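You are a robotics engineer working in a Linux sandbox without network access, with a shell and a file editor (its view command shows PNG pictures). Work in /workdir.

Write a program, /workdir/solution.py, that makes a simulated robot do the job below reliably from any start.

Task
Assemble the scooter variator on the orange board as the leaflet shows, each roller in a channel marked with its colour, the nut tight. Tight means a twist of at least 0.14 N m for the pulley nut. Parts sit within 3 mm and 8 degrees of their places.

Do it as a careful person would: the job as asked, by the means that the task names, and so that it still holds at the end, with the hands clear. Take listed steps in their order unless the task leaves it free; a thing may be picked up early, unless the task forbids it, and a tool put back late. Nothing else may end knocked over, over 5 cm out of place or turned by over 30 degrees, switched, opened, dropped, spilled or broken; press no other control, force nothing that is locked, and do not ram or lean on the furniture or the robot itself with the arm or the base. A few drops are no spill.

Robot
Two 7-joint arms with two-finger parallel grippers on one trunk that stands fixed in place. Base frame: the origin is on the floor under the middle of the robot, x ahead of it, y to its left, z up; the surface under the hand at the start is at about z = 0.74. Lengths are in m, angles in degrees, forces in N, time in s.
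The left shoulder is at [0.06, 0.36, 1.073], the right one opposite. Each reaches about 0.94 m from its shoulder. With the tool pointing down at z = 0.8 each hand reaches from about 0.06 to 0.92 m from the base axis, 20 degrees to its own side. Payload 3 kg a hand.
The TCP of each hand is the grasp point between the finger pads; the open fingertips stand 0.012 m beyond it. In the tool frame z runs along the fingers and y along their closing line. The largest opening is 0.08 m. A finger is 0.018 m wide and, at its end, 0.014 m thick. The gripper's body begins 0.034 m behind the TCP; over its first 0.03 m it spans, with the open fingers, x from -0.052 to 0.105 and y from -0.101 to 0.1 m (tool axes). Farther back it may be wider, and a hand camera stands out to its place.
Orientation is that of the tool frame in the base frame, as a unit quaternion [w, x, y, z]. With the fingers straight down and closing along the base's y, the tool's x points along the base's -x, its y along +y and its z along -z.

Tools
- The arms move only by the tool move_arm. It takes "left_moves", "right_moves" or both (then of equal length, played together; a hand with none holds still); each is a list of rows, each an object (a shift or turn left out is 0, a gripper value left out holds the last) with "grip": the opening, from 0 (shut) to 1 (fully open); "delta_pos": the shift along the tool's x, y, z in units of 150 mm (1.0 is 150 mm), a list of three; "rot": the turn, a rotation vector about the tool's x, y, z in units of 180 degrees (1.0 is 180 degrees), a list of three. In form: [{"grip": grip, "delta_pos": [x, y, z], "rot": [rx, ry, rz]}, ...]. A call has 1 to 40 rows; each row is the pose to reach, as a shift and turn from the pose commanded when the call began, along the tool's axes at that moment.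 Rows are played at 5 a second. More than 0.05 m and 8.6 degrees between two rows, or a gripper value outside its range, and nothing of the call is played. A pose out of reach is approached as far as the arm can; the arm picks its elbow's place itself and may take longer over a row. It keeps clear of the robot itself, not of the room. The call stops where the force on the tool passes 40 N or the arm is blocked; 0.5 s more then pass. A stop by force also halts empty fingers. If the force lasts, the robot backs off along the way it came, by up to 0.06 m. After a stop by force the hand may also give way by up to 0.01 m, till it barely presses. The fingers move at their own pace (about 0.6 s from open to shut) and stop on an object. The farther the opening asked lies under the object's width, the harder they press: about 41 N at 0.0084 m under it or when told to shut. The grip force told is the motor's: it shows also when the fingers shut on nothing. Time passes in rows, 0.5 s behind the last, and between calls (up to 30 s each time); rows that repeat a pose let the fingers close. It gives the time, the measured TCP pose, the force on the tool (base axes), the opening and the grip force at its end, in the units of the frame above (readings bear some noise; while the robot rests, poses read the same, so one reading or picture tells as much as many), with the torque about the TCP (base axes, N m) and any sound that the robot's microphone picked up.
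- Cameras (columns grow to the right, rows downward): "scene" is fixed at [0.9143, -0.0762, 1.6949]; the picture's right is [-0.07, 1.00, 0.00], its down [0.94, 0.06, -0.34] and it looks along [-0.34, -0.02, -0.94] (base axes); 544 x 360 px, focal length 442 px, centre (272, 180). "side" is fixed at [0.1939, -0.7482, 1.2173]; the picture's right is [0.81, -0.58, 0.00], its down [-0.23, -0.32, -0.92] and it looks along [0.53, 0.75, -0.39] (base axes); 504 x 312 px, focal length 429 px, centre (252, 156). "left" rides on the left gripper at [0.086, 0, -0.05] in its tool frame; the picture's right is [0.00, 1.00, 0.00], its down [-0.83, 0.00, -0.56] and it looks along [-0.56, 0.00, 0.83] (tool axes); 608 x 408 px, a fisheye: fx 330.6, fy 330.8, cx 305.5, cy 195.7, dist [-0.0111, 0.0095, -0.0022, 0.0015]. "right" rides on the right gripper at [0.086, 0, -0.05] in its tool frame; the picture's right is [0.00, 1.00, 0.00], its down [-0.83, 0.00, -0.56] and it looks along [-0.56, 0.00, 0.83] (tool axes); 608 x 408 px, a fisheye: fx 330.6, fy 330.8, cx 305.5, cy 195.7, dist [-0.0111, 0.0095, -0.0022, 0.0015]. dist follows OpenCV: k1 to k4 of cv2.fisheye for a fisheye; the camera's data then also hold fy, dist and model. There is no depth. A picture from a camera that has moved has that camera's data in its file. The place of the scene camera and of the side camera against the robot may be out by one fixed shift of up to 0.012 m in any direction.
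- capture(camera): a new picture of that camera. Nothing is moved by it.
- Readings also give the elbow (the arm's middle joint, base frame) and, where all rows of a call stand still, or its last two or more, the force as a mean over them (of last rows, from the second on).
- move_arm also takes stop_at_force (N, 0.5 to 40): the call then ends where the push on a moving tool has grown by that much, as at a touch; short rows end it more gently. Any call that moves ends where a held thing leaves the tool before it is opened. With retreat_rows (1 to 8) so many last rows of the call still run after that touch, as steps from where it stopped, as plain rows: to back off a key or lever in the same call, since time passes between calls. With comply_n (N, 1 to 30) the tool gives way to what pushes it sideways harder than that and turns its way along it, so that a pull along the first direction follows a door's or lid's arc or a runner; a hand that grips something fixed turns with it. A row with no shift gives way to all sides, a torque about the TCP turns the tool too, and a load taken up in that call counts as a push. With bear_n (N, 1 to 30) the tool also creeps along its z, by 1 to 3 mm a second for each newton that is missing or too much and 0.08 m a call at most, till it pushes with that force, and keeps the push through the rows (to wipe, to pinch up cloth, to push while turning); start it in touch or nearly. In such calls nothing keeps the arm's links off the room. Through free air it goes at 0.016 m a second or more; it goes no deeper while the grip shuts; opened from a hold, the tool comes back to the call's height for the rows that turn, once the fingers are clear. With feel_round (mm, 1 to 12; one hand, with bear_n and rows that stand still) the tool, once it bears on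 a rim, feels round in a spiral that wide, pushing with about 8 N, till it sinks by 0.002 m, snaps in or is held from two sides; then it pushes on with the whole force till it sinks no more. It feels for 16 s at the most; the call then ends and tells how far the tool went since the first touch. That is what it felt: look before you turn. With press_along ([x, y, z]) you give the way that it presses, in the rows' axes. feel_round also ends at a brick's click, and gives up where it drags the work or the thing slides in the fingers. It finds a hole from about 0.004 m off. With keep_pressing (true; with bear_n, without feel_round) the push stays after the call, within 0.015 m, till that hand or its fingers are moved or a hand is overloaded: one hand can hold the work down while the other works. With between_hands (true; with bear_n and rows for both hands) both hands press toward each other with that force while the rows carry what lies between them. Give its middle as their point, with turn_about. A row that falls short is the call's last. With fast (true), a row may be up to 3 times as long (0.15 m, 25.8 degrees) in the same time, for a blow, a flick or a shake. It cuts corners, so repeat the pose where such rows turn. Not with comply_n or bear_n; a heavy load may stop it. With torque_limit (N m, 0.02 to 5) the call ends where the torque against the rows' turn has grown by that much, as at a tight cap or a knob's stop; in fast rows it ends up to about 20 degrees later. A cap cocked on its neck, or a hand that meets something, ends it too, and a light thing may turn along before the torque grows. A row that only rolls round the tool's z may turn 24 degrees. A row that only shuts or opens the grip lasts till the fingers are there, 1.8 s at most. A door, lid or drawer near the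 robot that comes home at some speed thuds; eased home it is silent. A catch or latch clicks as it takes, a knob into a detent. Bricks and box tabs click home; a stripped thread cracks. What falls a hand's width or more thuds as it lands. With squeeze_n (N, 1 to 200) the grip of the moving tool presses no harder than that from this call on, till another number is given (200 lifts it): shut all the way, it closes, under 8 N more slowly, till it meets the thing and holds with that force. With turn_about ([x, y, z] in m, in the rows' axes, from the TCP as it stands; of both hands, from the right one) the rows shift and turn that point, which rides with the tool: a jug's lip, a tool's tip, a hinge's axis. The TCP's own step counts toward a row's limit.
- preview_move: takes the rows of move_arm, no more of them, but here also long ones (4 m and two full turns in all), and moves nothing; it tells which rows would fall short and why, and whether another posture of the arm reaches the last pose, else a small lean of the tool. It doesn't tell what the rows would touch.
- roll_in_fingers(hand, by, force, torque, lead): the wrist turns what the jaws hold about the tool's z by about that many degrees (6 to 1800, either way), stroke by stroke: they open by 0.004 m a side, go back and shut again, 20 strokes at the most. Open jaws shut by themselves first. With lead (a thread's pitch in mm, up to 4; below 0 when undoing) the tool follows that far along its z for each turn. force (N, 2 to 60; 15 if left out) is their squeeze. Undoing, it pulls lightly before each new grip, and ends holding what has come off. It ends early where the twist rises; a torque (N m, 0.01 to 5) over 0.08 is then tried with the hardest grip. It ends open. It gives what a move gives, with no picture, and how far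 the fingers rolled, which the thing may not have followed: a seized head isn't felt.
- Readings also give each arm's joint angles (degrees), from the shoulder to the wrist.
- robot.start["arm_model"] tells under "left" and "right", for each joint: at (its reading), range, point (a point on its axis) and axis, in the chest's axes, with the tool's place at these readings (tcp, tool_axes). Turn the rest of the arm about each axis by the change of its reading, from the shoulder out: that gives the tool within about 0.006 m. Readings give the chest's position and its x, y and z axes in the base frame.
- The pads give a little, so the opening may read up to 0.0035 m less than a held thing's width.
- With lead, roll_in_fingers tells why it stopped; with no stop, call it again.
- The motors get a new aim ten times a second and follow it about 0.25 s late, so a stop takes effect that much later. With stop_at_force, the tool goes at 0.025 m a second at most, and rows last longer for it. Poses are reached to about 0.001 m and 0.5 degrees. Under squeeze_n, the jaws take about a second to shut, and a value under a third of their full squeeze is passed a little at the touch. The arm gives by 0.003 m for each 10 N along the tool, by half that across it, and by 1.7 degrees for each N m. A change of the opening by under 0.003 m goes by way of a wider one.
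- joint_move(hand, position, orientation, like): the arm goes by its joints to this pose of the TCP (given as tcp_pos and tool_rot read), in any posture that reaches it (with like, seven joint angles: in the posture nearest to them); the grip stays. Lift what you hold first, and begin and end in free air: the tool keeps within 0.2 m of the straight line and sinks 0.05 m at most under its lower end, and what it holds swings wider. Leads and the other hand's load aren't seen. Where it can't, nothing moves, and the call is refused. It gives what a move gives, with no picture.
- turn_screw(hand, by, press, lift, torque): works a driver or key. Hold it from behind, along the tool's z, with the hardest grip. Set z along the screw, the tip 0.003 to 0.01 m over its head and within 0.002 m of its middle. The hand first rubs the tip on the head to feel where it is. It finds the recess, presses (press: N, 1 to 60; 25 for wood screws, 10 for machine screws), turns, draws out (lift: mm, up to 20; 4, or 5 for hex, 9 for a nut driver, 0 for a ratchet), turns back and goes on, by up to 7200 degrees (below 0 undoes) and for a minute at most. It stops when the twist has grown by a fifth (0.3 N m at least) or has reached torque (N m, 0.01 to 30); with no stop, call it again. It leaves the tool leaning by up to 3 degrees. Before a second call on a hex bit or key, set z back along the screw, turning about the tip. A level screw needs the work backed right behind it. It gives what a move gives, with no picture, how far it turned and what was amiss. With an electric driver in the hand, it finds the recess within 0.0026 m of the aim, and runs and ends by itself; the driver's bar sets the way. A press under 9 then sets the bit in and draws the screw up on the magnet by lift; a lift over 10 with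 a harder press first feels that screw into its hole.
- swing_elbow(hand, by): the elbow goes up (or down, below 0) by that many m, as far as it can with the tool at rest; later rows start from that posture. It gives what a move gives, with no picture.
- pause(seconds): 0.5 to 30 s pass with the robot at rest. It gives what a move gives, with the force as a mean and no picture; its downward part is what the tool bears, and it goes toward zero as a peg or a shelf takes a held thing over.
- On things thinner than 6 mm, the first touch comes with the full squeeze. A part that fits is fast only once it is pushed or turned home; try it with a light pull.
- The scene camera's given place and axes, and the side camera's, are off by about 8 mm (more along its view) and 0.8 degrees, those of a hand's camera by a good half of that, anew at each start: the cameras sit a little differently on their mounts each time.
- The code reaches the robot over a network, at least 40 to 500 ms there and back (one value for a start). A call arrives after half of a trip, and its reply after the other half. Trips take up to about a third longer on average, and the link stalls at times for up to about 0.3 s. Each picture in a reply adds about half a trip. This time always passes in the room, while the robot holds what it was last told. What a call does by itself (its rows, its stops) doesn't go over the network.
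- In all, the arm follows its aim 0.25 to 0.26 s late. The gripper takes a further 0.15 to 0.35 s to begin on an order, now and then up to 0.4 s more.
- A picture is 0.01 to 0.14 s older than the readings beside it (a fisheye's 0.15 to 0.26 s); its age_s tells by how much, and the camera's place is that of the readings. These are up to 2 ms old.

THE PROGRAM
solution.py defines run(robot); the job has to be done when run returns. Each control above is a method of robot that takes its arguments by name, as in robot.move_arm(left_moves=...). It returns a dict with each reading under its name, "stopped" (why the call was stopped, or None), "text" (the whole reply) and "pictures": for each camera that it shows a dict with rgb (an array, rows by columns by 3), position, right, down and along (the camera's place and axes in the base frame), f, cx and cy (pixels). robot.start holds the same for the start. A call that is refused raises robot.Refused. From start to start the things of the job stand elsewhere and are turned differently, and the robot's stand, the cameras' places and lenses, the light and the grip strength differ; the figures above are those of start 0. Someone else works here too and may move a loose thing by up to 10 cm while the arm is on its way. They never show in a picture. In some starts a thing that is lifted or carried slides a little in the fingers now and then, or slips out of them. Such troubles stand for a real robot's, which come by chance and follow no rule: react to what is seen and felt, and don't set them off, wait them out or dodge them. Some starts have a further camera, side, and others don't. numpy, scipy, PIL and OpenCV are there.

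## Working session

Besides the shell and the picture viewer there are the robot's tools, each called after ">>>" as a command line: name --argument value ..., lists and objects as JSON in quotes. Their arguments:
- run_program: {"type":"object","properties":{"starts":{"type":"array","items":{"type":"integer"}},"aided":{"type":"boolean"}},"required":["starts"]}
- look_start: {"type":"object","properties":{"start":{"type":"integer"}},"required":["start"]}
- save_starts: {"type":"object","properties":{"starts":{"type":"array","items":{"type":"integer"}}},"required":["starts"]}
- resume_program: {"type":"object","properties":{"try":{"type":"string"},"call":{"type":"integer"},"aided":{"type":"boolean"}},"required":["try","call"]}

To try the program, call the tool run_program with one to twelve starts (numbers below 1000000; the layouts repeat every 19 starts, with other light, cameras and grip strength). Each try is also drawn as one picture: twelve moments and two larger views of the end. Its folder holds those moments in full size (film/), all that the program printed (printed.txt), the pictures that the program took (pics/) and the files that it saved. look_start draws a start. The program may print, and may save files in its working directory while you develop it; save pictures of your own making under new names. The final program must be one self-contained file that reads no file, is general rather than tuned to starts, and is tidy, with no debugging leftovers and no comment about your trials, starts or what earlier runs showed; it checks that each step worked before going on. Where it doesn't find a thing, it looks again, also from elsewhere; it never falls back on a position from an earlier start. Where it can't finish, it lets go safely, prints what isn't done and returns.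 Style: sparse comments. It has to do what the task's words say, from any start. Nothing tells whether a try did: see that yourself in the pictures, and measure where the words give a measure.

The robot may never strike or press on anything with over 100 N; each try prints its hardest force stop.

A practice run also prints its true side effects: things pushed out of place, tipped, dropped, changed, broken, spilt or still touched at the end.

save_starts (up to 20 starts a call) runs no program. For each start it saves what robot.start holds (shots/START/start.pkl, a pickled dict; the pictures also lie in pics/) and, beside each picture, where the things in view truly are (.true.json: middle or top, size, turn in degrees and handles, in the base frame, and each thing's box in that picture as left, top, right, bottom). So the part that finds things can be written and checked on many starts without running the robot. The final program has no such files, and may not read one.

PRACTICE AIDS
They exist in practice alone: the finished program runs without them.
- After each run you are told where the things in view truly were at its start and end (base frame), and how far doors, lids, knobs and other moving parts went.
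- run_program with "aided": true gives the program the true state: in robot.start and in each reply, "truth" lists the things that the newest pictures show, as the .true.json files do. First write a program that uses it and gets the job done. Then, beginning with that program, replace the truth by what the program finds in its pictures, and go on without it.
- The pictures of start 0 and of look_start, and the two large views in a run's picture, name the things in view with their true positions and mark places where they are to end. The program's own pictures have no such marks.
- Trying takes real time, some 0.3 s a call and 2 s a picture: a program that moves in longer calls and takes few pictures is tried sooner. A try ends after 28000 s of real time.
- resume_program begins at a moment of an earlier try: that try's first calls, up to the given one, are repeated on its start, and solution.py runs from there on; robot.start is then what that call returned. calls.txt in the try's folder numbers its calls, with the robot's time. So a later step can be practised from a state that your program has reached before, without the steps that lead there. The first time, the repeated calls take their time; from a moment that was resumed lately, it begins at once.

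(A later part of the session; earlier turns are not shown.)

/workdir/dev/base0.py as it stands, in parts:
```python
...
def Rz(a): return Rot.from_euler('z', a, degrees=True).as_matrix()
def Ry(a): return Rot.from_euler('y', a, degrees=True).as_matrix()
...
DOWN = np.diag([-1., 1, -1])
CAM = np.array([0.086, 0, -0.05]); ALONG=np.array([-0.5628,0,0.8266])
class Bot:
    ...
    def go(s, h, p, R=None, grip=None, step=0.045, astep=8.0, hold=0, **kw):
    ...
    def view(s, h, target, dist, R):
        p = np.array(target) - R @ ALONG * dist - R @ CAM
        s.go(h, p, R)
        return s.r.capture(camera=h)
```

View /workdir/pics/a.png

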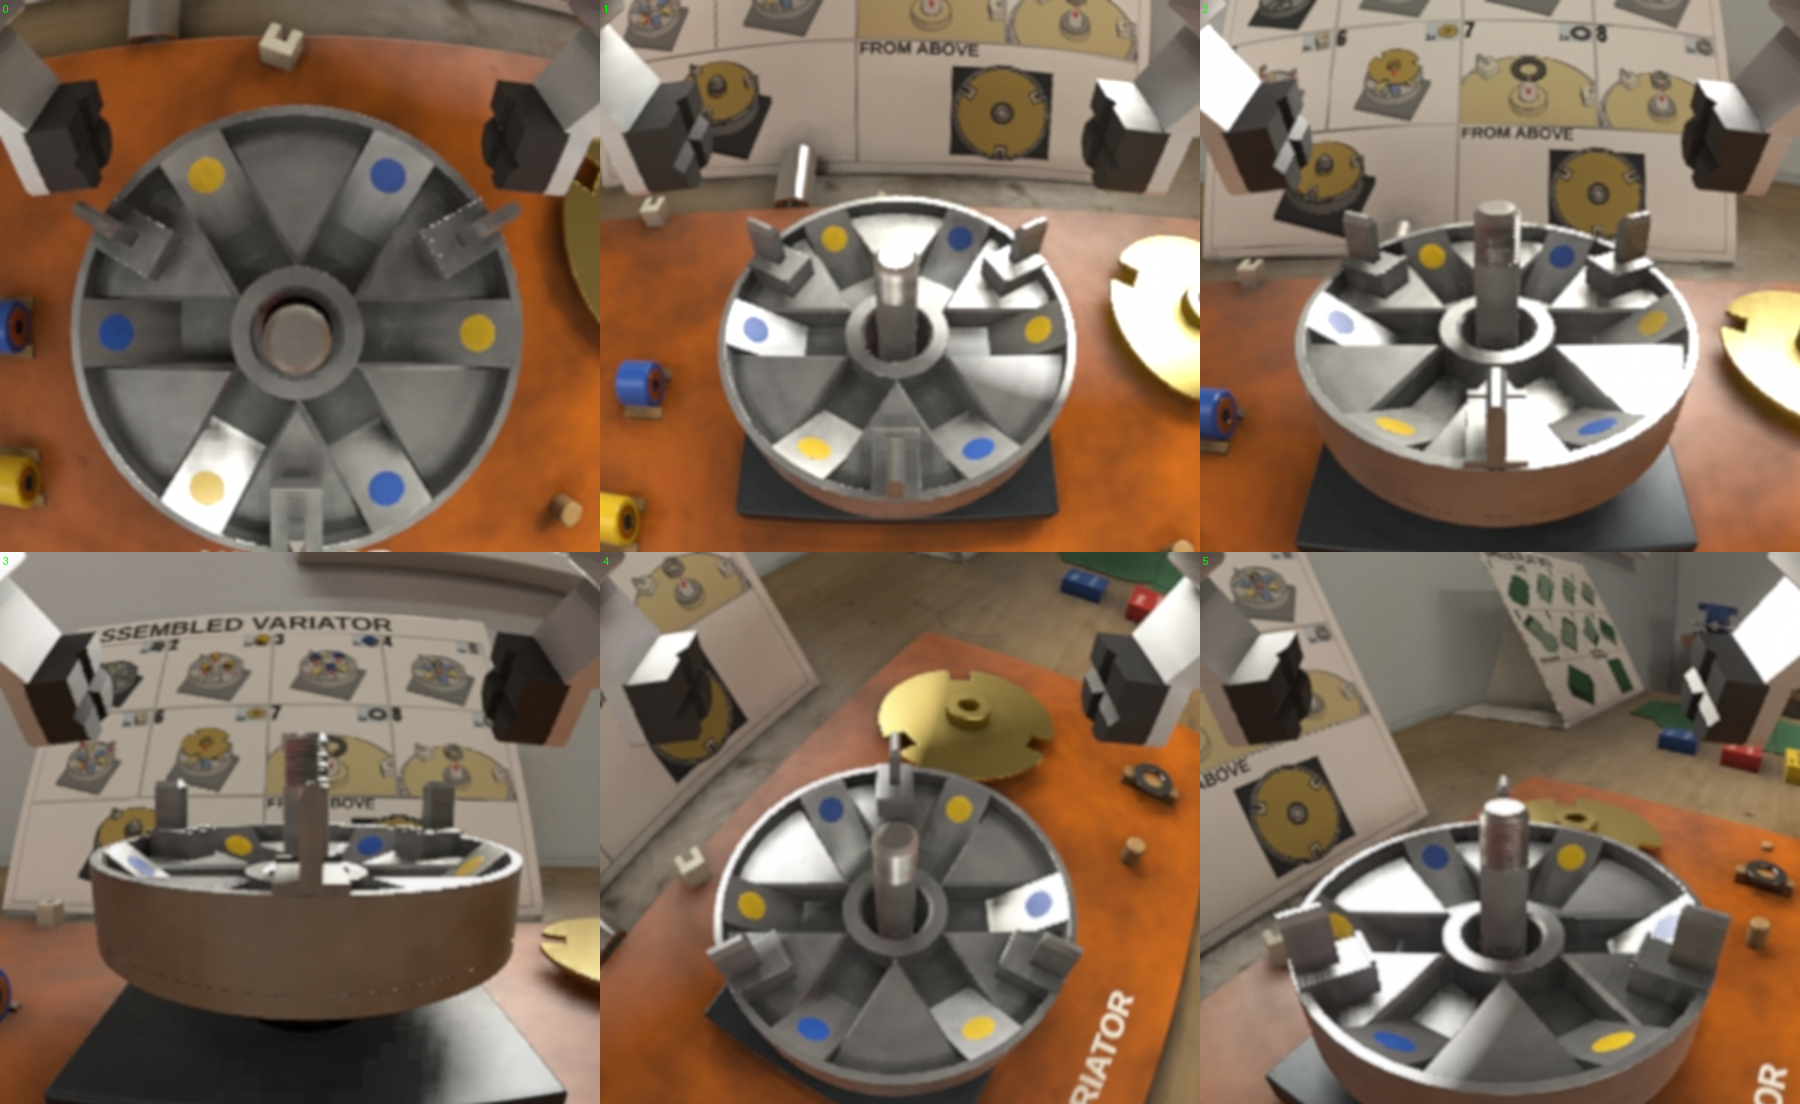

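View /workdir/pics/b.png

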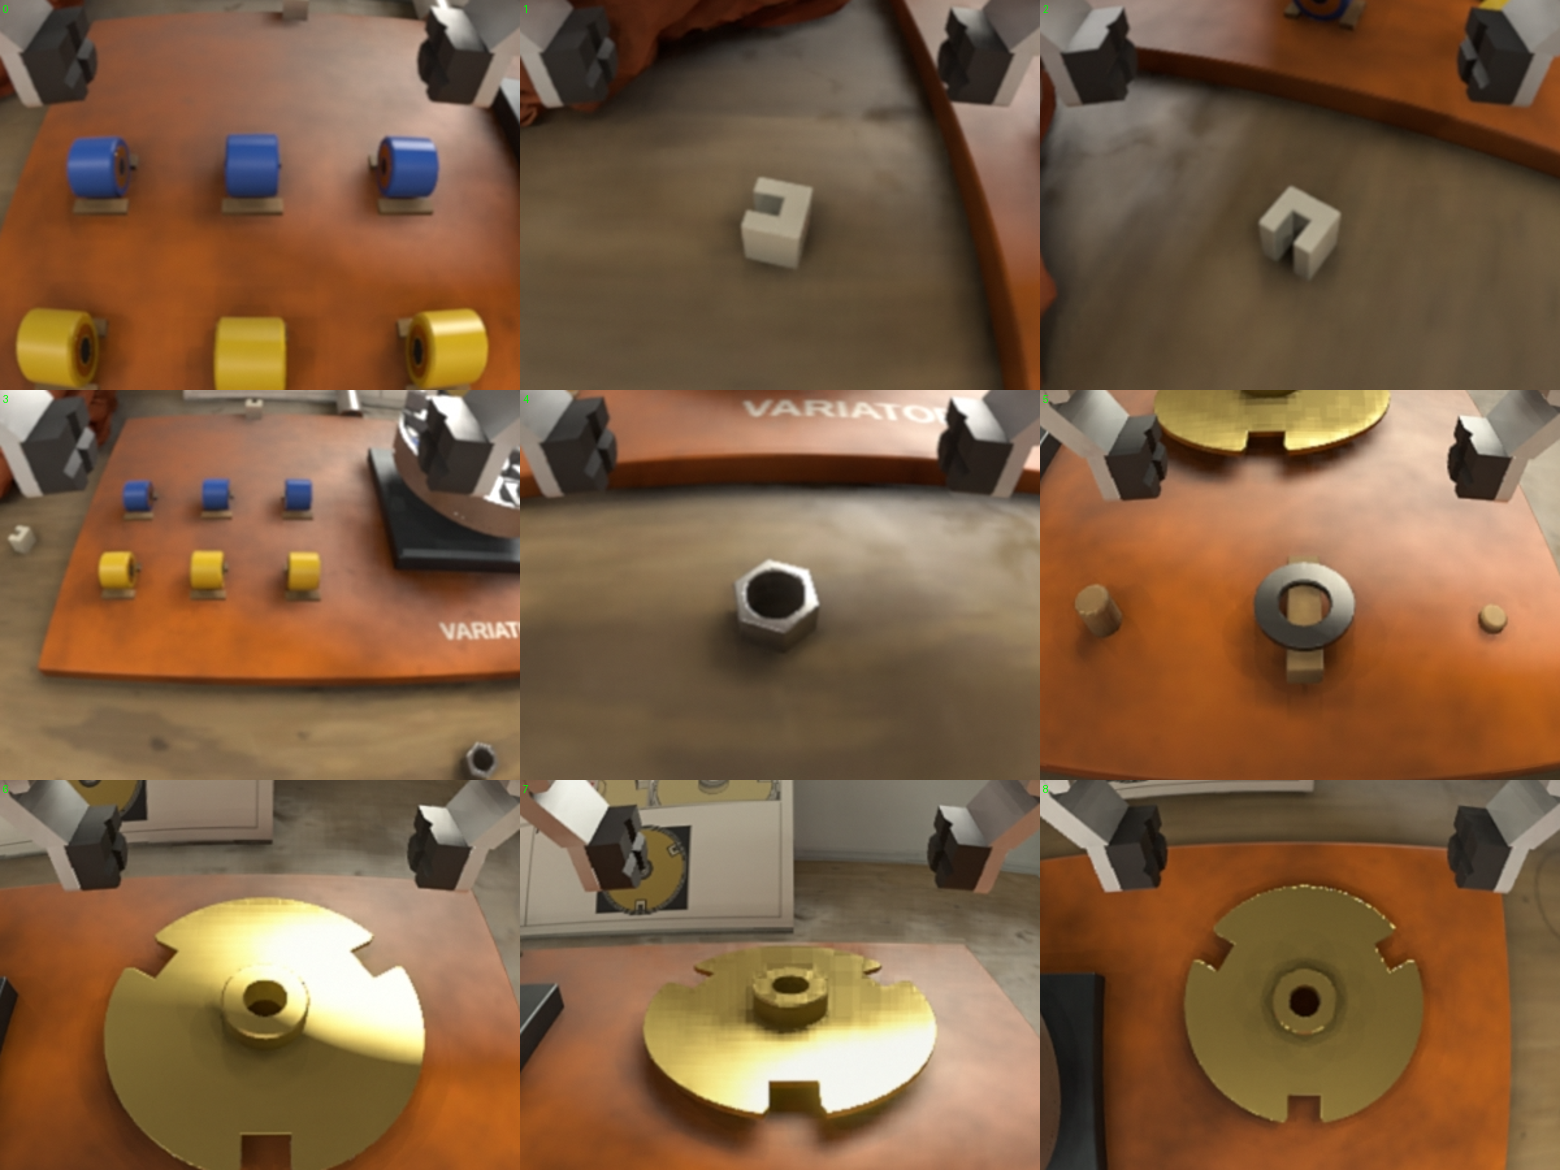

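```bash
cd /workdir; pip list 2>/dev/null | head -40; which gcc g++ cc; python3 --version; lscpu | grep -E 'Model name|Flags' | cut -c1-300
cat > dev/m1.py <<'EOF'
import pickle,numpy as np,cv2
from scipy.spatial.transform import Rotation as Rot
from scipy.optimize import least_squares
o=pickle.load(open('runs/003_start10/out.pkl','rb'))
print(o[0][1].keys()); print({k:v for k,v in o[0][1]['pictures']['left'].items() if k!='rgb'})
def proj(p,X,cal=np.zeros(9)):
    R=np.array([p['right'],p['down'],p['along']]); 
    Xc=(X-p['position'])@R.T
    Xc=(Xc-cal[:3])@Rot.from_rotvec(cal[3:6]).as_matrix()
    r=np.hypot(Xc[...,0],Xc[...,1]); th=np.arctan2(r,Xc[...,2]); k=p['dist']
    td=th*(1+k[0]*th**2+k[1]*th**4+k[2]*th**6+k[3]*th**8)/r*(1+cal[6])
    return np.stack([p['cx']+cal[7]+p['f']*td*Xc[...,0],p['cy']+cal[8]+p['fy']*td*Xc[...,1]],-1)
def dots(par):
    a=np.radians(par[3]+np.arange(6)*60.)
    return np.stack([par[0]+par[4]*np.cos(a),par[1]+par[4]*np.sin(a),np.full(6,par[2])],1)
par0=np.array([0.63,0.095,0.81,30,0.052])
obs=[]
for i in [0,1,2,3,5,6,7,8]:
    p=o[i][1]['pictures']['left']; im=p['rgb'].astype(np.float32)
    yb=(im[...,0]+im[...,1])/2-im[...,2]
    uv=proj(p,dots(par0))
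    for j in range(6):
        m=(np.minimum(im[...,0],im[...,1]*1.15)-im[...,2]) if j%2==0 else im[...,2]-im[...,0]
        x,y=np.round(uv[j]).astype(int); w=24
        if y<w or x<w or y>408-w: continue
        sub=m[y-w:y+w,x-w:x+w]; sm=cv2.GaussianBlur(sub,(0,0),2)
        d=np.hypot(*np.mgrid[-w:w,-w:w]); yy,xx=np.unravel_index(np.argmax(sm*(d<14)),sm.shape)
        bg=np.median(sub); pk=sm[yy,xx]
        n,lab=cv2.connectedComponents((sub>(pk+bg)/2).astype(np.uint8)); mm=lab==lab[yy,xx]
        if pk-bg<30 or mm[0].any() or mm[-1].any() or mm[:,0].any() or mm[:,-1].any(): print('skip',i,j); continue
        mm=cv2.dilate(mm.astype(np.uint8),np.ones((3,3)))>0
        W=np.clip((sub-bg)/(pk-bg)*2-0.5,0,1)*mm; Y,X=np.mgrid[y-w:y+w,x-w:x+w]
        obs.append((p,j,np.array([(W*X).sum(),(W*Y).sum()])/W.sum(),i))
if __name__=='__main__':
  for nfree in (6,7,9):
    def res(v):
        cal=np.zeros(9); cal[:nfree]=v[5:]
        return np.concatenate([proj(p,dots(v[:5])[j],cal)-uv for p,j,uv,i in obs])
    s=least_squares(res,np.r_[par0,np.zeros(nfree)],loss='soft_l1',f_scale=0.3,x_scale='jac')
    np.set_printoptions(precision=5,suppress=True,linewidth=150); r=res(s.x).reshape(-1,2)
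    print(s.x, np.median(np.abs(r)), np.sqrt(np.diag(np.linalg.inv(s.jac.T@s.jac)))*0.2)
  for i in [0,1,2,3,5,6,7,8]: print(i,np.round(r[[k for k,ob in enumerate(obs) if ob[3]==i]].ravel(),2))
EOF
python3 dev/m1.py
```

```text
Python 3.13.15
dict_keys(['stopped', 'text', 'taken', 'truth', 'pictures'])
{'position': array([0.6286, 0.0935, 1.0333]), 'right': array([-2.0e-04,  1.0e+00, -3.2e-03]), 'down': array([1.0e+00, 2.0e-04, 3.8e-03]), 'along': array([ 0.0038, -0.0032, -1.    ]), 'f': 330.6, 'cx': 305.5, 'cy': 195.7, 'fy': 330.8, 'dist': array([-0.0111,  0.0095, -0.0022,  0.0015]), 'model': 'fisheye', 'age_s': 0.206}
skip 1 1
skip 1 2
skip 1 3
skip 1 4
[ 0.62921  0.09385  0.81486 29.91906  0.05318 -0.00095  0.00584  0.00488  0.00346  0.00497  0.00036] 0.33328068156016855 [0.00007 0.00011 0.00014 0.11643 0.00018 0.00015 0.00021 0.00057 0.00096 0.00076 0.00204]
[ 0.62915  0.09373  0.81489 29.89613  0.05244 -0.00112  0.00584  0.00466  0.00404  0.00523  0.00059  0.01518] 0.32671309466300613 [0.00007 0.00011 0.00014 0.11844 0.00028 0.00016 0.00021 0.0006  0.00097 0.00073 0.00205 0.00467]
[  0.62914   0.09366   0.81491  29.85207   0.05184  -0.00145   0.00617   0.0048   -0.0361   -0.02802   0.00078   0.02539 -11.57444  14.15431] 0.29782489257743805 [0.00007 0.00011 0.00013 0.12214 0.00034 0.00018 0.00021 0.00058 0.01432 0.01167 0.00212 0.00552 4.06588 5.06215]
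0 [-0.19  0.14 -0.06  0.61 -0.2  -0.38 -0.15  0.33  0.12  0.39 -0.06 -0.09]
1 [ 0.    0.03  0.22 -0.08]
2 [-0.18 -0.52 -0.14 -0.38 -0.3  -0.99  0.06 -0.82 -0.2  -0.72 -0.3  -0.59]
3 [-0.32  1.01  0.15  0.74 -0.05 -0.29 -0.25 -0.23 -0.97  0.64 -0.94  1.06]
5 [1.34 0.92 1.53 0.97 1.47 0.31 1.22 0.29 0.81 0.63 0.75 0.79]
6 [-0.37 -0.29 -0.21  0.18  0.48  0.38  0.53 -0.18  0.35 -0.39 -0.05 -0.38]
7 [ 1.8  -0.21  0.09  0.13  0.43  0.24 -1.87  0.12 -0.32  0.14  0.06  0.25]
8 [ 0.03 -0.31 -0.04 -0.39 -0.21 -0.35 -0.08 -0.3   0.07 -0.22  0.01 -0.3 ]which: no gcc in (/usr/local/sbin:/usr/local/bin:/usr/sbin:/usr/bin:/sbin:/bin)
which: no g++ in (/usr/local/sbin:/usr/local/bin:/usr/sbin:/usr/bin:/sbin:/bin)
which: no cc in (/usr/local/sbin:/usr/local/bin:/usr/sbin:/usr/bin:/sbin:/bin)
bash: lscpu: command not found
```

```bash
cd /workdir; cat dev/base0.py > solution.py; cat >> solution.py <<'EOF'
def run(robot):
    b = Bot(robot); out=[]; t0=time.time()
    T=[t for t in robot.start['truth'] if t['name']=='variator pulley'][0]
    C=np.array(T['centre']); C[2]=0.815
    def V(h,t,d,R,name,twice=False):
        r=b.view(h,t,d,R); a=b.last
        r2=robot.pause(seconds=1.0); b.last=r2
        r3=robot.capture(camera=h)
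        out.append((h,a,r,r2,r3))
    b.go('right', [0.5,-0.35,1.0])
    for h,s in (('left',1),('right',-1)):
        V(h,C,0.2,Ry(34)@DOWN,'top')
        V(h,C,0.19,DOWN,'obl')
        V(h,C,0.19,Rz(-s*60)@DOWN,'obl')
        V(h,C,0.19,Rz(s*60)@DOWN,'obl')
        V(h,C,0.19,Rz(s*120)@DOWN,'obl')
        V(h,C+[0,0,0.03],0.2,Rz(s*180)@DOWN,'obl')
        V(h,C+[0.03,0.03,0.03],0.2,Rz(s*90)@DOWN,'obl')
        V(h,C+[0.0,-0.05,0.0],0.19,DOWN,'obl')
        b.go(h,[0.5,s*0.4,1.0],DOWN)
    pickle.dump(out,open('out.pkl','wb')); print(t0,time.time())
EOF
```

```text
(no output)
```

>>> run_program --starts '[10,2]' --aided true

```text
start 10: the program ran to its end; ended at 79 s after 67 calls; force stops 0; side effects: none; picture: runs/004_start10/film.png
truly, at the start (base frame, m): variator pulley middle [0.63, 0.095, 0.804], turned -90.0 degrees; yellow roller middle [0.56, 0.34, 0.763], turned 180.0 degrees; blue roller middle [0.63, 0.34, 0.763], turned 180.0 degrees; yellow roller middle [0.56, 0.282, 0.763], turned 180.0 degrees; blue roller middle [0.63, 0.282, 0.763], turned 180.0 degrees; yellow roller middle [0.56, 0.224, 0.763], turned 180.0 degrees; blue roller middle [0.63, 0.224, 0.763], turned 180.0 degrees; slide guide middle [0.606, 0.438, 0.747], turned 76.0 degrees; slide guide middle [0.76, 0.258, 0.759], turned -5.0 degrees; slide guide middle [0.753, 0.102, 0.759], turned -23.0 degrees; drive sleeve middle [0.787, 0.163, 0.756], turned -89.0 degrees; ramp plate middle [0.675, -0.08, 0.767], turned -90.0 degrees; thick washer middle [0.545, -0.095, 0.762], turned -90.0 degrees; pulley nut middle [0.442, 0.126, 0.745], turned 131.0 degrees; orange t-shirt middle [0.758, 0.497, 0.784]; orange job board middle [0.63, 0.095, 0.753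], turned -90.0 degrees
truly, at the end (base frame, m): variator pulley middle [0.63, 0.095, 0.804], turned -90.0 degrees; yellow roller middle [0.56, 0.34, 0.763], turned 180.0 degrees; blue roller middle [0.63, 0.34, 0.763], turned 180.0 degrees; yellow roller middle [0.56, 0.282, 0.763], turned 180.0 degrees; blue roller middle [0.63, 0.282, 0.763], turned 180.0 degrees; yellow roller middle [0.56, 0.224, 0.763], turned 180.0 degrees; blue roller middle [0.63, 0.224, 0.763], turned 180.0 degrees; slide guide middle [0.606, 0.438, 0.747], turned 76.0 degrees; slide guide middle [0.76, 0.258, 0.759], turned -5.0 degrees; slide guide middle [0.753, 0.102, 0.759], turned -23.0 degrees; drive sleeve middle [0.787, 0.163, 0.756], turned -89.0 degrees; ramp plate middle [0.675, -0.08, 0.767], turned -90.0 degrees; thick washer middle [0.545, -0.095, 0.762], turned -90.0 degrees; pulley nut middle [0.442, 0.126, 0.745], turned 131.0 degrees; spark plug carton middle [0.515, -0.43, 0.751], turned -90.0 degrees; brake pad carton middle [0.585, -0.43, 0.751], turned -90.0 degrees
1797869142.6242085 1797869275.0625052

start 2: the program ran to its end; ended at 77 s after 67 calls; force stops 0; side effects: none; picture: runs/004_start2/film.png
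truly, at the start (base frame, m): variator pulley middle [0.648, 0.056, 0.804], turned 137.0 degrees; yellow roller middle [0.56, 0.29, 0.763], turned -180.0 degrees; blue roller middle [0.63, 0.29, 0.763], turned -180.0 degrees; yellow roller middle [0.56, 0.232, 0.763], turned -180.0 degrees; blue roller middle [0.63, 0.232, 0.763], turned -180.0 degrees; yellow roller middle [0.56, 0.174, 0.763], turned -180.0 degrees; blue roller middle [0.63, 0.174, 0.763], turned -180.0 degrees; slide guide middle [0.532, 0.134, 0.759], turned 9.0 degrees; slide guide middle [0.538, 0.353, 0.747], turned 89.0 degrees; slide guide middle [0.673, 0.174, 0.759], turned -56.0 degrees; drive sleeve middle [0.453, 0.178, 0.762], turned 116.0 degrees; ramp plate middle [0.675, -0.13, 0.767], turned -90.0 degrees; thick washer middle [0.545, -0.145, 0.762], turned -90.0 degrees; pulley nut middle [0.592, -0.127, 0.757], turned -88.0 degrees; orange job board middle [0.63, 0.045, 0.753], turned -90.0 degrees; orange t-shirt middle [0.758, 0.448, 0.784]
truly, at the end (base frame, m): variator pulley middle [0.648, 0.056, 0.804], turned 137.0 degrees; yellow roller middle [0.56, 0.29, 0.763], turned -180.0 degrees; blue roller middle [0.63, 0.29, 0.763], turned -180.0 degrees; yellow roller middle [0.56, 0.232, 0.763], turned -180.0 degrees; blue roller middle [0.63, 0.232, 0.763], turned -180.0 degrees; yellow roller middle [0.56, 0.174, 0.763], turned -180.0 degrees; blue roller middle [0.63, 0.174, 0.763], turned -180.0 degrees; slide guide middle [0.532, 0.134, 0.759], turned 9.0 degrees; slide guide middle [0.538, 0.353, 0.747], turned 89.0 degrees; slide guide middle [0.673, 0.174, 0.759], turned -56.0 degrees; drive sleeve middle [0.453, 0.178, 0.762], turned 116.0 degrees; ramp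 plate middle [0.675, -0.13, 0.767], turned -90.0 degrees; thick washer middle [0.545, -0.145, 0.762], turned -90.0 degrees; pulley nut middle [0.592, -0.127, 0.757], turned -88.0 degrees; spark plug carton middle [0.515, -0.48, 0.751], turned -90.0 degrees; brake pad carton middle [0.585, -0.48, 0.751], turned -90.0 degrees
1797869142.393176 1797869271.0989504
```

```bash
cd /workdir; cat > dev/m2.py <<'EOF'
import pickle,numpy as np,cv2,sys
from scipy.spatial.transform import Rotation as Rot
from scipy.optimize import least_squares
np.set_printoptions(precision=5,suppress=True,linewidth=170)
def proj(p,X,cal=np.zeros(9)):
    R=np.array([p['right'],p['down'],p['along']]); 
    Xc=(X-p['position'])@R.T
    Xc=(Xc-cal[:3])@Rot.from_rotvec(cal[3:6]).as_matrix()
    r=np.hypot(Xc[...,0],Xc[...,1]); th=np.arctan2(r,Xc[...,2]); k=p['dist']
    td=th*(1+k[0]*th**2+k[1]*th**4+k[2]*th**6+k[3]*th**8)/r*(1+cal[6])
    return np.stack([p['cx']+cal[7]+p['f']*td*Xc[...,0],p['cy']+cal[8]+p['fy']*td*Xc[...,1]],-1)
def dots(par):
    a=np.radians(par[3]+np.arange(6)*60.)
    return np.stack([par[0]+par[4]*np.cos(a),par[1]+par[4]*np.sin(a),np.full(6,par[2])],1)
def find(p,par0,i):
    obs=[]; im=p['rgb'].astype(np.float32); uv=proj(p,dots(par0))
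    for j in range(6):
        m=(np.minimum(im[...,0],im[...,1]*1.15)-im[...,2]) if j%2==0 else im[...,2]-im[...,0]
        x,y=np.round(uv[j]).astype(int); w=30
        if y<w or x<w or y>408-w: continue
        sub=m[y-w:y+w,x-w:x+w]; sm=cv2.GaussianBlur(sub,(0,0),2)
        d=np.hypot(*np.mgrid[-w:w,-w:w]); yy,xx=np.unravel_index(np.argmax(sm*(d<18)),sm.shape)
        bg=np.median(sub); pk=sm[yy,xx]
        n,lab=cv2.connectedComponents((sub>(pk+bg)/2).astype(np.uint8)); mm=lab==lab[yy,xx]
        if pk-bg<30 or mm[0].any() or mm[-1].any() or mm[:,0].any() or mm[:,-1].any(): continue
        mm=cv2.dilate(mm.astype(np.uint8),np.ones((3,3)))>0
        W=np.clip((sub-bg)/(pk-bg)*2-0.5,0,1)*mm; Y,X=np.mgrid[y-w:y+w,x-w:x+w]
        obs.append((p,j,np.array([(W*X).sum(),(W*Y).sum()])/W.sum(),i))
    return obs
if __name__=='__main__':
 for run,par0 in (('004_start10',[0.63,0.095,0.815,30,0.053]),('004_start2',[0.648,0.056,0.815,257,0.053])):
  o=pickle.load(open(f'runs/{run}/out.pkl','rb'))
  for h in ('left','right'):
   for which in (2,4):
    obs=[]
    for i,e in enumerate(o):
        if e[0]==h: obs+=find(e[which]['pictures'][h],par0,i)
    for nfree in (6,9):
        def res(v):
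            cal=np.zeros(9); cal[:nfree]=v[5:]
            return np.concatenate([proj(p,dots(v[:5])[j],cal)-uv for p,j,uv,i in obs])
        s=least_squares(res,np.r_[par0,np.zeros(nfree)],loss='soft_l1',f_scale=0.3,x_scale='jac')
        r=res(s.x).reshape(-1,2)
        print(run,h,which,s.x, np.median(np.abs(r)).round(2))
        if nfree==6: print('    ',[np.round(np.median(r[[k for k,ob in enumerate(obs) if ob[3]==i]],0),1).tolist() for i in sorted({ob[3] for ob in obs})])
 for e in o[:8]:
    h=e[0]; print(np.array(e[3][h+'_tcp_pos'])-e[1][h+'_tcp_pos'],np.array(e[3][h+'_tool_rot'])-e[1][h+'_tool_rot'], e[4]['pictures'][h]['position']-e[2]['pictures'][h]['position'],e[2]['pictures'][h]['age_s'])
EOF
python3 dev/m2.py
```

```text
004_start10 left 2 [ 0.62969  0.094    0.81542 29.97865  0.05264 -0.00091  0.00641  0.00667  0.00483  0.00486 -0.00033] 0.33
     [[1.5, 0.0], [-0.3, 0.3], [-0.2, -0.3], [0.2, 0.5], [0.3, -0.3], [-1.0, 0.1], [0.3, -0.3], [-0.6, 0.2]]
004_start10 left 2 [ 0.62969  0.094    0.81543 30.00204  0.05263 -0.00063  0.00598  0.00875  0.02203  0.00505 -0.00147 -0.01035  0.51915 -6.22652] 0.31
004_start10 left 4 [ 0.62965  0.094    0.81554 30.13556  0.05302 -0.00076  0.00561  0.00518  0.00024  0.00459 -0.00326] 0.11
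     [[0.3, 0.0], [-0.1, -0.1], [-0.0, 0.3], [0.0, -0.0], [0.1, -0.2], [-0.3, -0.0], [0.1, 0.1], [-0.0, -0.0]]
004_start10 left 4 [ 0.62965  0.09401  0.81549 30.18745  0.05304 -0.001    0.00548  0.00443  0.00498 -0.00323 -0.00433  0.0039  -2.97908 -1.77024] 0.1
004_start10 right 2 [ 0.62848  0.09527  0.81417 30.25645  0.05347  0.00134  0.00311 -0.01294  0.00487  0.00679  0.00008] 0.22
     [[0.1, -0.0], [-0.9, 0.7], [3.2, 0.1], [-0.4, -0.3], [-0.0, -0.3], [0.3, 0.2], [0.1, -0.1], [-0.2, 0.0]]
004_start10 right 2 [ 0.62847  0.09527  0.81415 30.26395  0.05347  0.00142  0.00294 -0.01264  0.01305  0.00685 -0.00044 -0.00117  0.13389 -2.91202] 0.2
004_start10 right 4 [ 0.62914  0.09534  0.81519 30.05085  0.05308  0.0024   0.00369 -0.0124   0.00514  0.0052   0.00284] 0.1
     [[0.1, -0.0], [-0.0, -0.0], [0.1, 0.0], [-0.0, 0.4], [0.1, 0.0], [0.1, -0.0], [-0.2, -0.4], [-0.1, 0.0]]
004_start10 right 4 [ 0.62914  0.09534  0.81517 30.06136  0.05309  0.00234  0.00363 -0.01277  0.00693  0.00431  0.00266  0.00183 -0.38246 -0.68085] 0.09
004_start2 left 2 [  0.64771   0.0569    0.81627 257.17633   0.05303   0.00429  -0.0012    0.0044   -0.00876  -0.01423   0.00238] 0.36
     [[0.1, 0.0], [0.9, -0.5], [-0.3, 0.9], [-0.4, -0.6], [1.6, -0.2], [-2.0, 0.6], [-0.2, -0.0], [0.1, 0.3]]
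004_start2 left 2 [  0.6477    0.05697   0.81599 257.26868   0.05307   0.00392  -0.00184   0.00173   0.00726  -0.01168   0.00085   0.01391   0.08677  -6.17096] 0.37
004_start2 left 4 [  0.64749   0.05706   0.81548 257.43548   0.05298   0.00255  -0.00135   0.00509  -0.00801  -0.00515  -0.00069] 0.1
     [[0.2, 0.0], [0.0, 0.0], [-0.1, 0.1], [-0.2, 0.2], [-0.0, -0.4], [0.0, 0.2], [0.2, -0.0], [-0.1, -0.0]]
004_start2 left 4 [  0.64748   0.05708   0.81537 257.48546   0.05301   0.00221  -0.00144   0.00339  -0.01314  -0.02591  -0.00149   0.00852  -7.44815   1.61387] 0.1
004_start2 right 2 [  0.64882   0.05699   0.81712 257.98281   0.05346  -0.00026  -0.00788   0.00627   0.00294   0.00342  -0.00808] 0.18
     [[-0.1, -0.1], [1.0, 0.2], [-0.1, -0.6], [-0.1, 0.3], [-0.1, -0.2], [-0.1, -0.0], [-0.0, 0.3], [0.1, -0.0]]
004_start2 right 2 [  0.64882   0.05699   0.81711 257.9863    0.05346  -0.00034  -0.00789   0.00565   0.00021   0.00071  -0.0079    0.00317  -1.02708   0.8412 ] 0.18
004_start2 right 4 [  0.64896   0.05661   0.81592 257.34686   0.05295   0.00063  -0.00769   0.00911   0.00548   0.00003   0.00277] 0.12
     [[-0.2, -0.0], [0.2, 0.3], [-0.0, -0.3], [-0.1, 0.3], [-0.1, -0.1], [-0.1, -0.1], [0.1, 0.0], [0.3, 0.0]]
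004_start2 right 4 [  0.64897   0.05661   0.81585 257.33396   0.05297   0.00063  -0.00777   0.0077    0.00455   0.00216   0.003     0.00708   0.69494   0.18705] 0.11
[0.0001 0.0002 0.0001] [0. 0. 0. 0.] [0.0001 0.0001 0.0001] 0.214
[ 0.0006 -0.0007 -0.0003] [-0.001  0.     0.     0.   ] [ 0.0001 -0.0003 -0.0002] 0.187
[ 0.0002 -0.0001 -0.0003] [ 0.    -0.001  0.001  0.   ] [-0.0002 -0.0002  0.    ] 0.211
[0.0001 0.0001 0.0001] [0.    0.002 0.002 0.   ] [-0.0001  0.0002  0.    ] 0.214
[-0.0009  0.0004 -0.0002] [0.001 0.    0.    0.   ] [-0.0008  0.0013  0.0004] 0.207
[-0.0004 -0.0003  0.0001] [0.001 0.    0.    0.   ] [0.0001 0.0002 0.0001] 0.198
[-0.0002 -0.0004 -0.0001] [0.    0.001 0.001 0.   ] [ 0.0001 -0.0002  0.    ] 0.203
[ 0.     -0.0003  0.0001] [ 0.    -0.002  0.     0.   ] [0.0002 0.     0.    ] 0.182
```

```bash
cd /workdir; cat > dev/m3.py <<'EOF'
import pickle,numpy as np
from scipy.spatial.transform import Rotation as Rot
np.set_printoptions(precision=4,suppress=True,linewidth=170)
def qR(q): return Rot.from_quat([q[1],q[2],q[3],q[0]]).as_matrix()
for run in ('004_start10','004_start2'):
  o=pickle.load(open(f'runs/{run}/out.pkl','rb'))
  for e in o[::2]:
    h=e[0]; p=e[4]['pictures'][h]; R=qR(e[3][h+'_tool_rot']); t=np.array(e[3][h+'_tcp_pos'])
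    C=np.array([p['right'],p['down'],p['along']]).T
    print(h,R.T@(p['position']-t),(R.T@C)[:,2],(R.T@C)[:,0])
for i in range(0,19,3):
    s=pickle.load(open(f'shots/{i}/start.pkl','rb'))
    for h in ('left','right'):
        p=s['pictures'][h]; R=qR(s[h+'_tool_rot']); t=np.array(s[h+'_tcp_pos']);C=np.array([p['right'],p['down'],p['along']]).T
        print(i,h,t,R.T@(p['position']-t),(R.T@C)[:,2],p['f'],p['cx'],p['cy'],p['rgb'].shape, list(s['pictures']))
EOF
python3 dev/m3.py
```

```text
left [ 0.0867 -0.0007 -0.0504] [-0.5627 -0.0016  0.8267] [-0.0021  1.      0.0006]
left [ 0.086  -0.0006 -0.0509] [-0.5621 -0.0011  0.8271] [0.0002 1.0001 0.0013]
left [ 0.0867  0.0006 -0.0508] [-0.5611  0.0001  0.8277] [0.0008 1.     0.0005]
left [ 0.0867  0.0003 -0.051 ] [-0.5605 -0.0004  0.8281] [0.0001 1.     0.0005]
right [ 0.0862  0.0008 -0.0494] [-0.5627 -0.0013  0.8267] [-0.0005  1.      0.0013]
right [ 0.0851  0.0011 -0.0496] [-0.5609 -0.0007  0.8279] [-0.0004  0.9999  0.0005]
right [ 0.0859 -0.0008 -0.0496] [-0.5641 -0.0005  0.8257] [-0.0005  1.      0.0004]
right [ 0.0859 -0.0009 -0.0497] [-0.5643 -0.0002  0.8256] [-0.0006  0.9999 -0.0001]
left [ 0.0868  0.0008 -0.0507] [-0.5624  0.0009  0.8268] [ 0.0005  1.     -0.0008]
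left [ 0.0871  0.0002 -0.0507] [-0.5619  0.0002  0.8271] [0.0005 1.     0.0002]
left [ 0.0852  0.0001 -0.0508] [-0.5632 -0.0005  0.8263] [-0.0001  0.9999  0.0003]
left [ 0.0857  0.0001 -0.0511] [-0.5625  0.0014  0.8268] [ 0.0011  1.     -0.001 ]
right [ 0.0855  0.0004 -0.0513] [-0.5614  0.0014  0.8275] [ 0.0016  1.     -0.0006]
right [ 0.0853 -0.0005 -0.0513] [-0.5624  0.001   0.8268] [ 0.0003  1.     -0.0009]
right [ 0.0869  0.0007 -0.0509] [-0.5634  0.0007  0.8262] [ 0.0011  0.9999 -0.    ]
right [ 0.0863  0.001  -0.0511] [-0.5622 -0.0009  0.827 ] [-0.0007  1.      0.0008]
0 left [0.562  0.1507 1.0894] [ 0.0858 -0.001  -0.0507] [-0.5628  0.0011  0.8267] 330.6 305.5 195.7 (408, 608, 3) ['scene', 'right', 'left', 'side']
0 right [ 0.5621 -0.3057  1.1139] [ 0.0874 -0.0001 -0.0509] [-0.5628  0.0012  0.8266] 330.6 305.5 195.7 (408, 608, 3) ['scene', 'right', 'left', 'side']
3 left [0.6613 0.2139 1.1239] [ 0.0868  0.0003 -0.0509] [-0.5621 -0.0003  0.8271] 330.6 305.5 195.7 (408, 608, 3) ['scene', 'right', 'left', 'side']
3 right [ 0.5291 -0.2965  1.0695] [ 0.0857  0.0011 -0.0509] [-0.562  -0.0005  0.8272] 330.6 305.5 195.7 (408, 608, 3) ['scene', 'right', 'left', 'side']
6 left [0.5176 0.1542 1.0759] [ 0.086   0.001  -0.0509] [-0.5622  0.0002  0.8271] 330.6 305.5 195.7 (408, 608, 3) ['scene', 'right', 'left', 'side']
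6 right [ 0.5366 -0.2405  1.089 ] [ 0.085  -0.0003 -0.0509] [-0.5623  0.0001  0.8269] 330.6 305.5 195.7 (408, 608, 3) ['scene', 'right', 'left', 'side']
9 left [0.5879 0.3293 1.1002] [ 0.0861 -0.0008 -0.0508] [-0.5625  0.001   0.8267] 330.6 305.5 195.7 (408, 608, 3) ['scene', 'right', 'left', 'side']
9 right [ 0.6112 -0.1664  1.0225] [ 0.087  0.    -0.051] [-0.5625  0.0007  0.8268] 330.6 305.5 195.7 (408, 608, 3) ['scene', 'right', 'left', 'side']
12 left [0.6383 0.1692 1.0463] [ 0.0859 -0.0006 -0.0509] [-0.5628 -0.0009  0.8266] 330.6 305.5 195.7 (408, 608, 3) ['scene', 'right', 'left', 'side']
12 right [ 0.5292 -0.321   1.0673] [ 0.0872  0.     -0.0508] [-0.5629 -0.001   0.8265] 330.6 305.5 195.7 (408, 608, 3) ['scene', 'right', 'left', 'side']
15 left [0.4935 0.221  1.0662] [ 0.0863  0.0008 -0.051 ] [-0.5605 -0.0007  0.8281] 330.6 305.5 195.7 (408, 608, 3) ['scene', 'right', 'left', 'side']
15 right [ 0.5804 -0.3265  1.1211] [ 0.0851 -0.0004 -0.0508] [-0.5609 -0.0001  0.8279] 330.6 305.5 195.7 (408, 608, 3) ['scene', 'right', 'left', 'side']
18 left [0.5735 0.2945 1.0485] [ 0.0864  0.0008 -0.0507] [-0.5631 -0.0012  0.8264] 330.6 305.5 195.7 (408, 608, 3) ['scene', 'right', 'left', 'side']
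18 right [ 0.5083 -0.2636  1.0392] [ 0.0851  0.0001 -0.051 ] [-0.5629 -0.0011  0.8266] 330.6 305.5 195.7 (408, 608, 3) ['scene', 'right', 'left', 'side']
```

```bash
cd /workdir; cat > dev/m4.py <<'EOF'
import sys; sys.path.insert(0,'dev')
from m2 import *
def qR(q): return Rot.from_quat([q[1],q[2],q[3],q[0]]).as_matrix()
M=np.array([[0,1,0],[-0.8269,0,-0.5624],[-0.5624,0,0.8269]])
for run,par0 in (('004_start10',[0.63,0.095,0.815,30,0.053]),('004_start2',[0.648,0.056,0.815,257,0.053])):
  o=pickle.load(open(f'runs/{run}/out.pkl','rb'))
  for h in ('left','right'):
   for mode in ('cam','tcp','tcp_pos_cam_rot'):
    obs=[]; D=[]
    for i,e in enumerate(o):
        if e[0]==h:
            p=dict(e[4]['pictures'][h]); R=qR(e[3][h+'_tool_rot']); t=np.array(e[3][h+'_tcp_pos'])
            Rc=np.array([p['right'],p['down'],p['along']]).T@M
            D.append(np.r_[p['position']-Rc@[0.086,0,-0.05]-t,Rot.from_matrix(Rc@R.T).as_rotvec()]*1000)
            if mode=='tcp':
                p['position']=t+R@[0.086,0,-0.05]; p['right'],p['down'],p['along']=M@R.T
            if mode=='tcp_pos_cam_rot':
                p['position']=t+Rc@[0.086,0,-0.05]
            obs+=find(p,par0,i)
    def res(v):
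        cal=np.zeros(9); cal[:6]=v[5:]
        return np.concatenate([proj(p,dots(v[:5])[j],cal)-uv for p,j,uv,i in obs])
    s=least_squares(res,np.r_[par0,np.zeros(6)],loss='soft_l1',f_scale=0.3,x_scale='jac')
    r=res(s.x).reshape(-1,2)
    print(run,h,mode,s.x, np.median(np.abs(r)).round(3))
   print(np.round(np.array(D),1).tolist())
EOF
python3 dev/m4.py
```

```text
004_start10 left cam [ 0.62965  0.094    0.81554 30.13556  0.05302 -0.00076  0.00561  0.00518  0.00024  0.00459 -0.00326] 0.113
004_start10 left tcp [ 0.63     0.09487  0.81536 30.03529  0.0529  -0.00032  0.00599  0.00498  0.00207  0.00207 -0.0022 ] 0.099
004_start10 left tcp_pos_cam_rot [ 0.63002  0.09477  0.81511 29.98533  0.05292 -0.0003   0.00562  0.00513  0.00029  0.00224 -0.00133] 0.121
[[-0.4, -0.9, 0.7, -1.6, -0.3, -1.3], [-0.7, -0.8, 0.9, -1.0, -0.5, -0.9], [-0.6, -0.3, 0.9, -0.4, 1.3, 0.1], [-0.4, -0.9, 0.8, -2.3, 0.7, 0.4], [-0.2, -1.0, 0.7, -1.1, -1.1, 0.8], [-0.5, -1.2, 0.9, -0.7, -1.7, -1.0], [-0.2, -0.9, 0.8, -2.2, -0.5, 0.1], [-0.3, -0.8, 0.7, -1.9, 1.0, -1.1]]
004_start10 right cam [ 0.62914  0.09534  0.81519 30.05085  0.05308  0.0024   0.00369 -0.0124   0.00514  0.0052   0.00284] 0.095
004_start10 right tcp [ 0.63009  0.09502  0.81525 30.01095  0.05316  0.0026   0.00405 -0.01209  0.00475  0.00469  0.00344] 0.108
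004_start10 right tcp_pos_cam_rot [ 0.63001  0.09485  0.81516 30.04408  0.05315  0.00232  0.00405 -0.01198  0.00517  0.00597  0.00321] 0.1
[[-0.4, 0.7, -0.4, -1.4, -0.4, 0.2], [-0.3, 0.6, -0.5, -0.9, -0.2, 0.4], [-0.5, 1.2, -0.5, -1.8, 0.4, -0.4], [-0.4, -0.0, -0.2, -0.3, 1.3, 0.3], [-0.9, -0.1, -0.2, -2.0, 0.6, -0.4], [-0.9, -0.1, -0.2, -2.0, 0.6, -0.4], [-0.9, -0.1, -0.1, -2.3, 0.1, -0.6], [-0.1, 0.6, -0.4, -1.1, 0.1, -0.3]]
004_start2 left cam [  0.64749   0.05706   0.81548 257.43548   0.05298   0.00255  -0.00135   0.00509  -0.00801  -0.00515  -0.00069] 0.102
004_start2 left tcp [  0.64795   0.05627   0.81549 257.38719   0.05298   0.00277  -0.00085   0.00427  -0.00654  -0.00569  -0.00053] 0.106
004_start2 left tcp_pos_cam_rot [  0.64788   0.0563    0.81531 257.39666   0.05294   0.00301  -0.00098   0.00457  -0.00677  -0.007    -0.00067] 0.084
[[-0.3, 0.8, 1.0, 0.9, -0.0, 0.0], [-0.5, 0.8, 0.6, 0.3, 0.8, -0.0], [-0.4, 1.0, 0.7, 0.4, 0.4, 0.5], [-0.8, 0.5, 0.8, -0.9, 0.6, 1.3], [-0.5, 0.7, 0.9, 1.0, 0.2, -0.2], [-0.4, 0.6, 0.7, -0.0, 0.7, 1.1], [-0.2, 0.3, 1.1, 0.1, 1.0, 1.1], [-0.3, 0.9, 0.6, 0.8, 0.8, 0.7]]
004_start2 right cam [  0.64896   0.05661   0.81592 257.34686   0.05295   0.00063  -0.00769   0.00911   0.00548   0.00003   0.00277] 0.119
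004_start2 right tcp [  0.64817   0.05614   0.81507 257.36485   0.05294   0.00071  -0.00817   0.00914   0.003    -0.00009   0.00178] 0.103
004_start2 right tcp_pos_cam_rot [  0.64807   0.05615   0.8153  257.37051   0.05295   0.00059  -0.00812   0.00889   0.00281   0.00036   0.00245] 0.103
[[1.0, 0.6, 0.9, 1.3, 1.2, 1.1], [0.7, 0.3, 0.6, 1.0, -0.9, 0.5], [0.8, 0.4, 1.3, 0.5, 0.7, 0.3], [0.9, 0.6, 0.6, 0.4, 1.8, -0.5], [1.0, 0.6, 1.0, -1.2, 0.2, 1.1], [1.0, 0.6, 1.0, -1.2, 0.3, 1.1], [0.9, 0.3, 1.1, 0.2, 0.8, -0.6], [0.8, 0.3, 1.0, -1.2, 0.5, 0.6]]
```

```bash
cd /workdir
cat dev/base0.py > solution.py; cat >> solution.py <<'EOF'
def run(robot):
    b = Bot(robot); out=[]
    def V(h,t,d,R,name):
        p = np.array(t) - R @ ALONG * d - R @ CAM
        b.go(h, p, R); b.last=robot.pause(seconds=0.8)
        out.append((name,h,b.last,robot.capture(camera=h)['pictures'][h]))
    C=np.array([0.648,0.056,0.82])
    b.go('right', [0.5,-0.35,1.0])
    h='left'
    V(h,C,0.16,Ry(34)@DOWN,'pulley')
    V(h,C,0.17,Rz(-13)@DOWN,'pulley')
    V(h,C,0.15,Rz(-13)@Ry(-25)@DOWN,'pulley')
    V(h,C+[0,0,0.01],0.15,Rz(-13)@Ry(-45)@DOWN,'pulley')
    V(h,C+[0,0,0.01],0.15,Rz(-43)@Ry(-45)@DOWN,'pulley')
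    V(h,C+[0,0,0.0],0.15,Rz(-43)@Ry(-15)@DOWN,'pulley')
    V(h,C+[0,0,0.0],0.15,Rz(-73)@Ry(-15)@DOWN,'pulley')
    V(h,C+[0,0,0.0],0.15,Rz(-103)@Ry(10)@DOWN,'pulley')
    b.go(h,[0.5,0.2,0.92],DOWN)
    for y in (0,-70): V(h,[0.453,0.178,0.78],0.11,Rz(y)@DOWN,'sleeve')
    V(h,[0.453,0.178,0.78],0.12,Ry(30)@DOWN,'sleeve')
    b.go(h,[0.5,0.3,0.88],DOWN)
    for y in (0,-60,-110): V(h,[0.538,0.353,0.747],0.10,Rz(y)@DOWN,'guide')
    V(h,[0.538,0.353,0.747],0.11,Ry(30)@DOWN,'guide')
    for y in (0,-70): V(h,[0.56,0.29,0.763],0.11,Rz(y)@DOWN,'roller')
    b.go(h,[0.5,0.35,1.0],DOWN)
    h='right'
    for y in (0,70): V(h,[0.545,-0.145,0.762],0.11,Rz(y)@DOWN,'washer')
    for y in (70,0): V(h,[0.592,-0.127,0.757],0.115,Rz(y)@DOWN,'nut')
    for y in (0,70): V(h,[0.675,-0.13,0.767],0.15,Rz(y)@DOWN,'plate')
    V(h,[0.675,-0.13,0.767],0.15,Ry(34)@DOWN,'plate')
    V(h,[0.675,-0.13,0.767],0.16,Ry(-30)@DOWN,'plate')
    pickle.dump(out,open('out.pkl','wb'))
    def show(n):
        r=b.last; print(n,r['stopped'],r[h+'_tcp_pos'],r[h+'_contact_force'],r[h+'_moment'],r[h+'_finger_gap'],r[h+'_grasp_force'],[(t['centre'],t['yaw'],t['tilt']) for t in r['truth'] if t['name']=='variator pulley'])
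    b.go(h,[0.648,0.056,0.92],DOWN,grip=0.4); b.go(h,[0.648,0.056,0.845],DOWN); show('down')
    b.go(h,[0.648,0.056,0.845],DOWN,grip=0,hold=5); show('grip')
    b.go(h,[0.648,0.056,0.86],DOWN,step=0.005,hold=4); show('lift')
    b.go(h,[0.60,0.0,0.86],Rz(40)@DOWN,step=0.01,hold=4); show('moved')
    b.go(h,[0.60,0.0,0.845],step=0.005,hold=4); show('set')
    b.go(h,[0.60,0.0,0.845],grip=0.5,hold=4); show('open')
    b.go(h,[0.60,0.0,0.95]); show('up')
EOF
```

```text
(no output)
```

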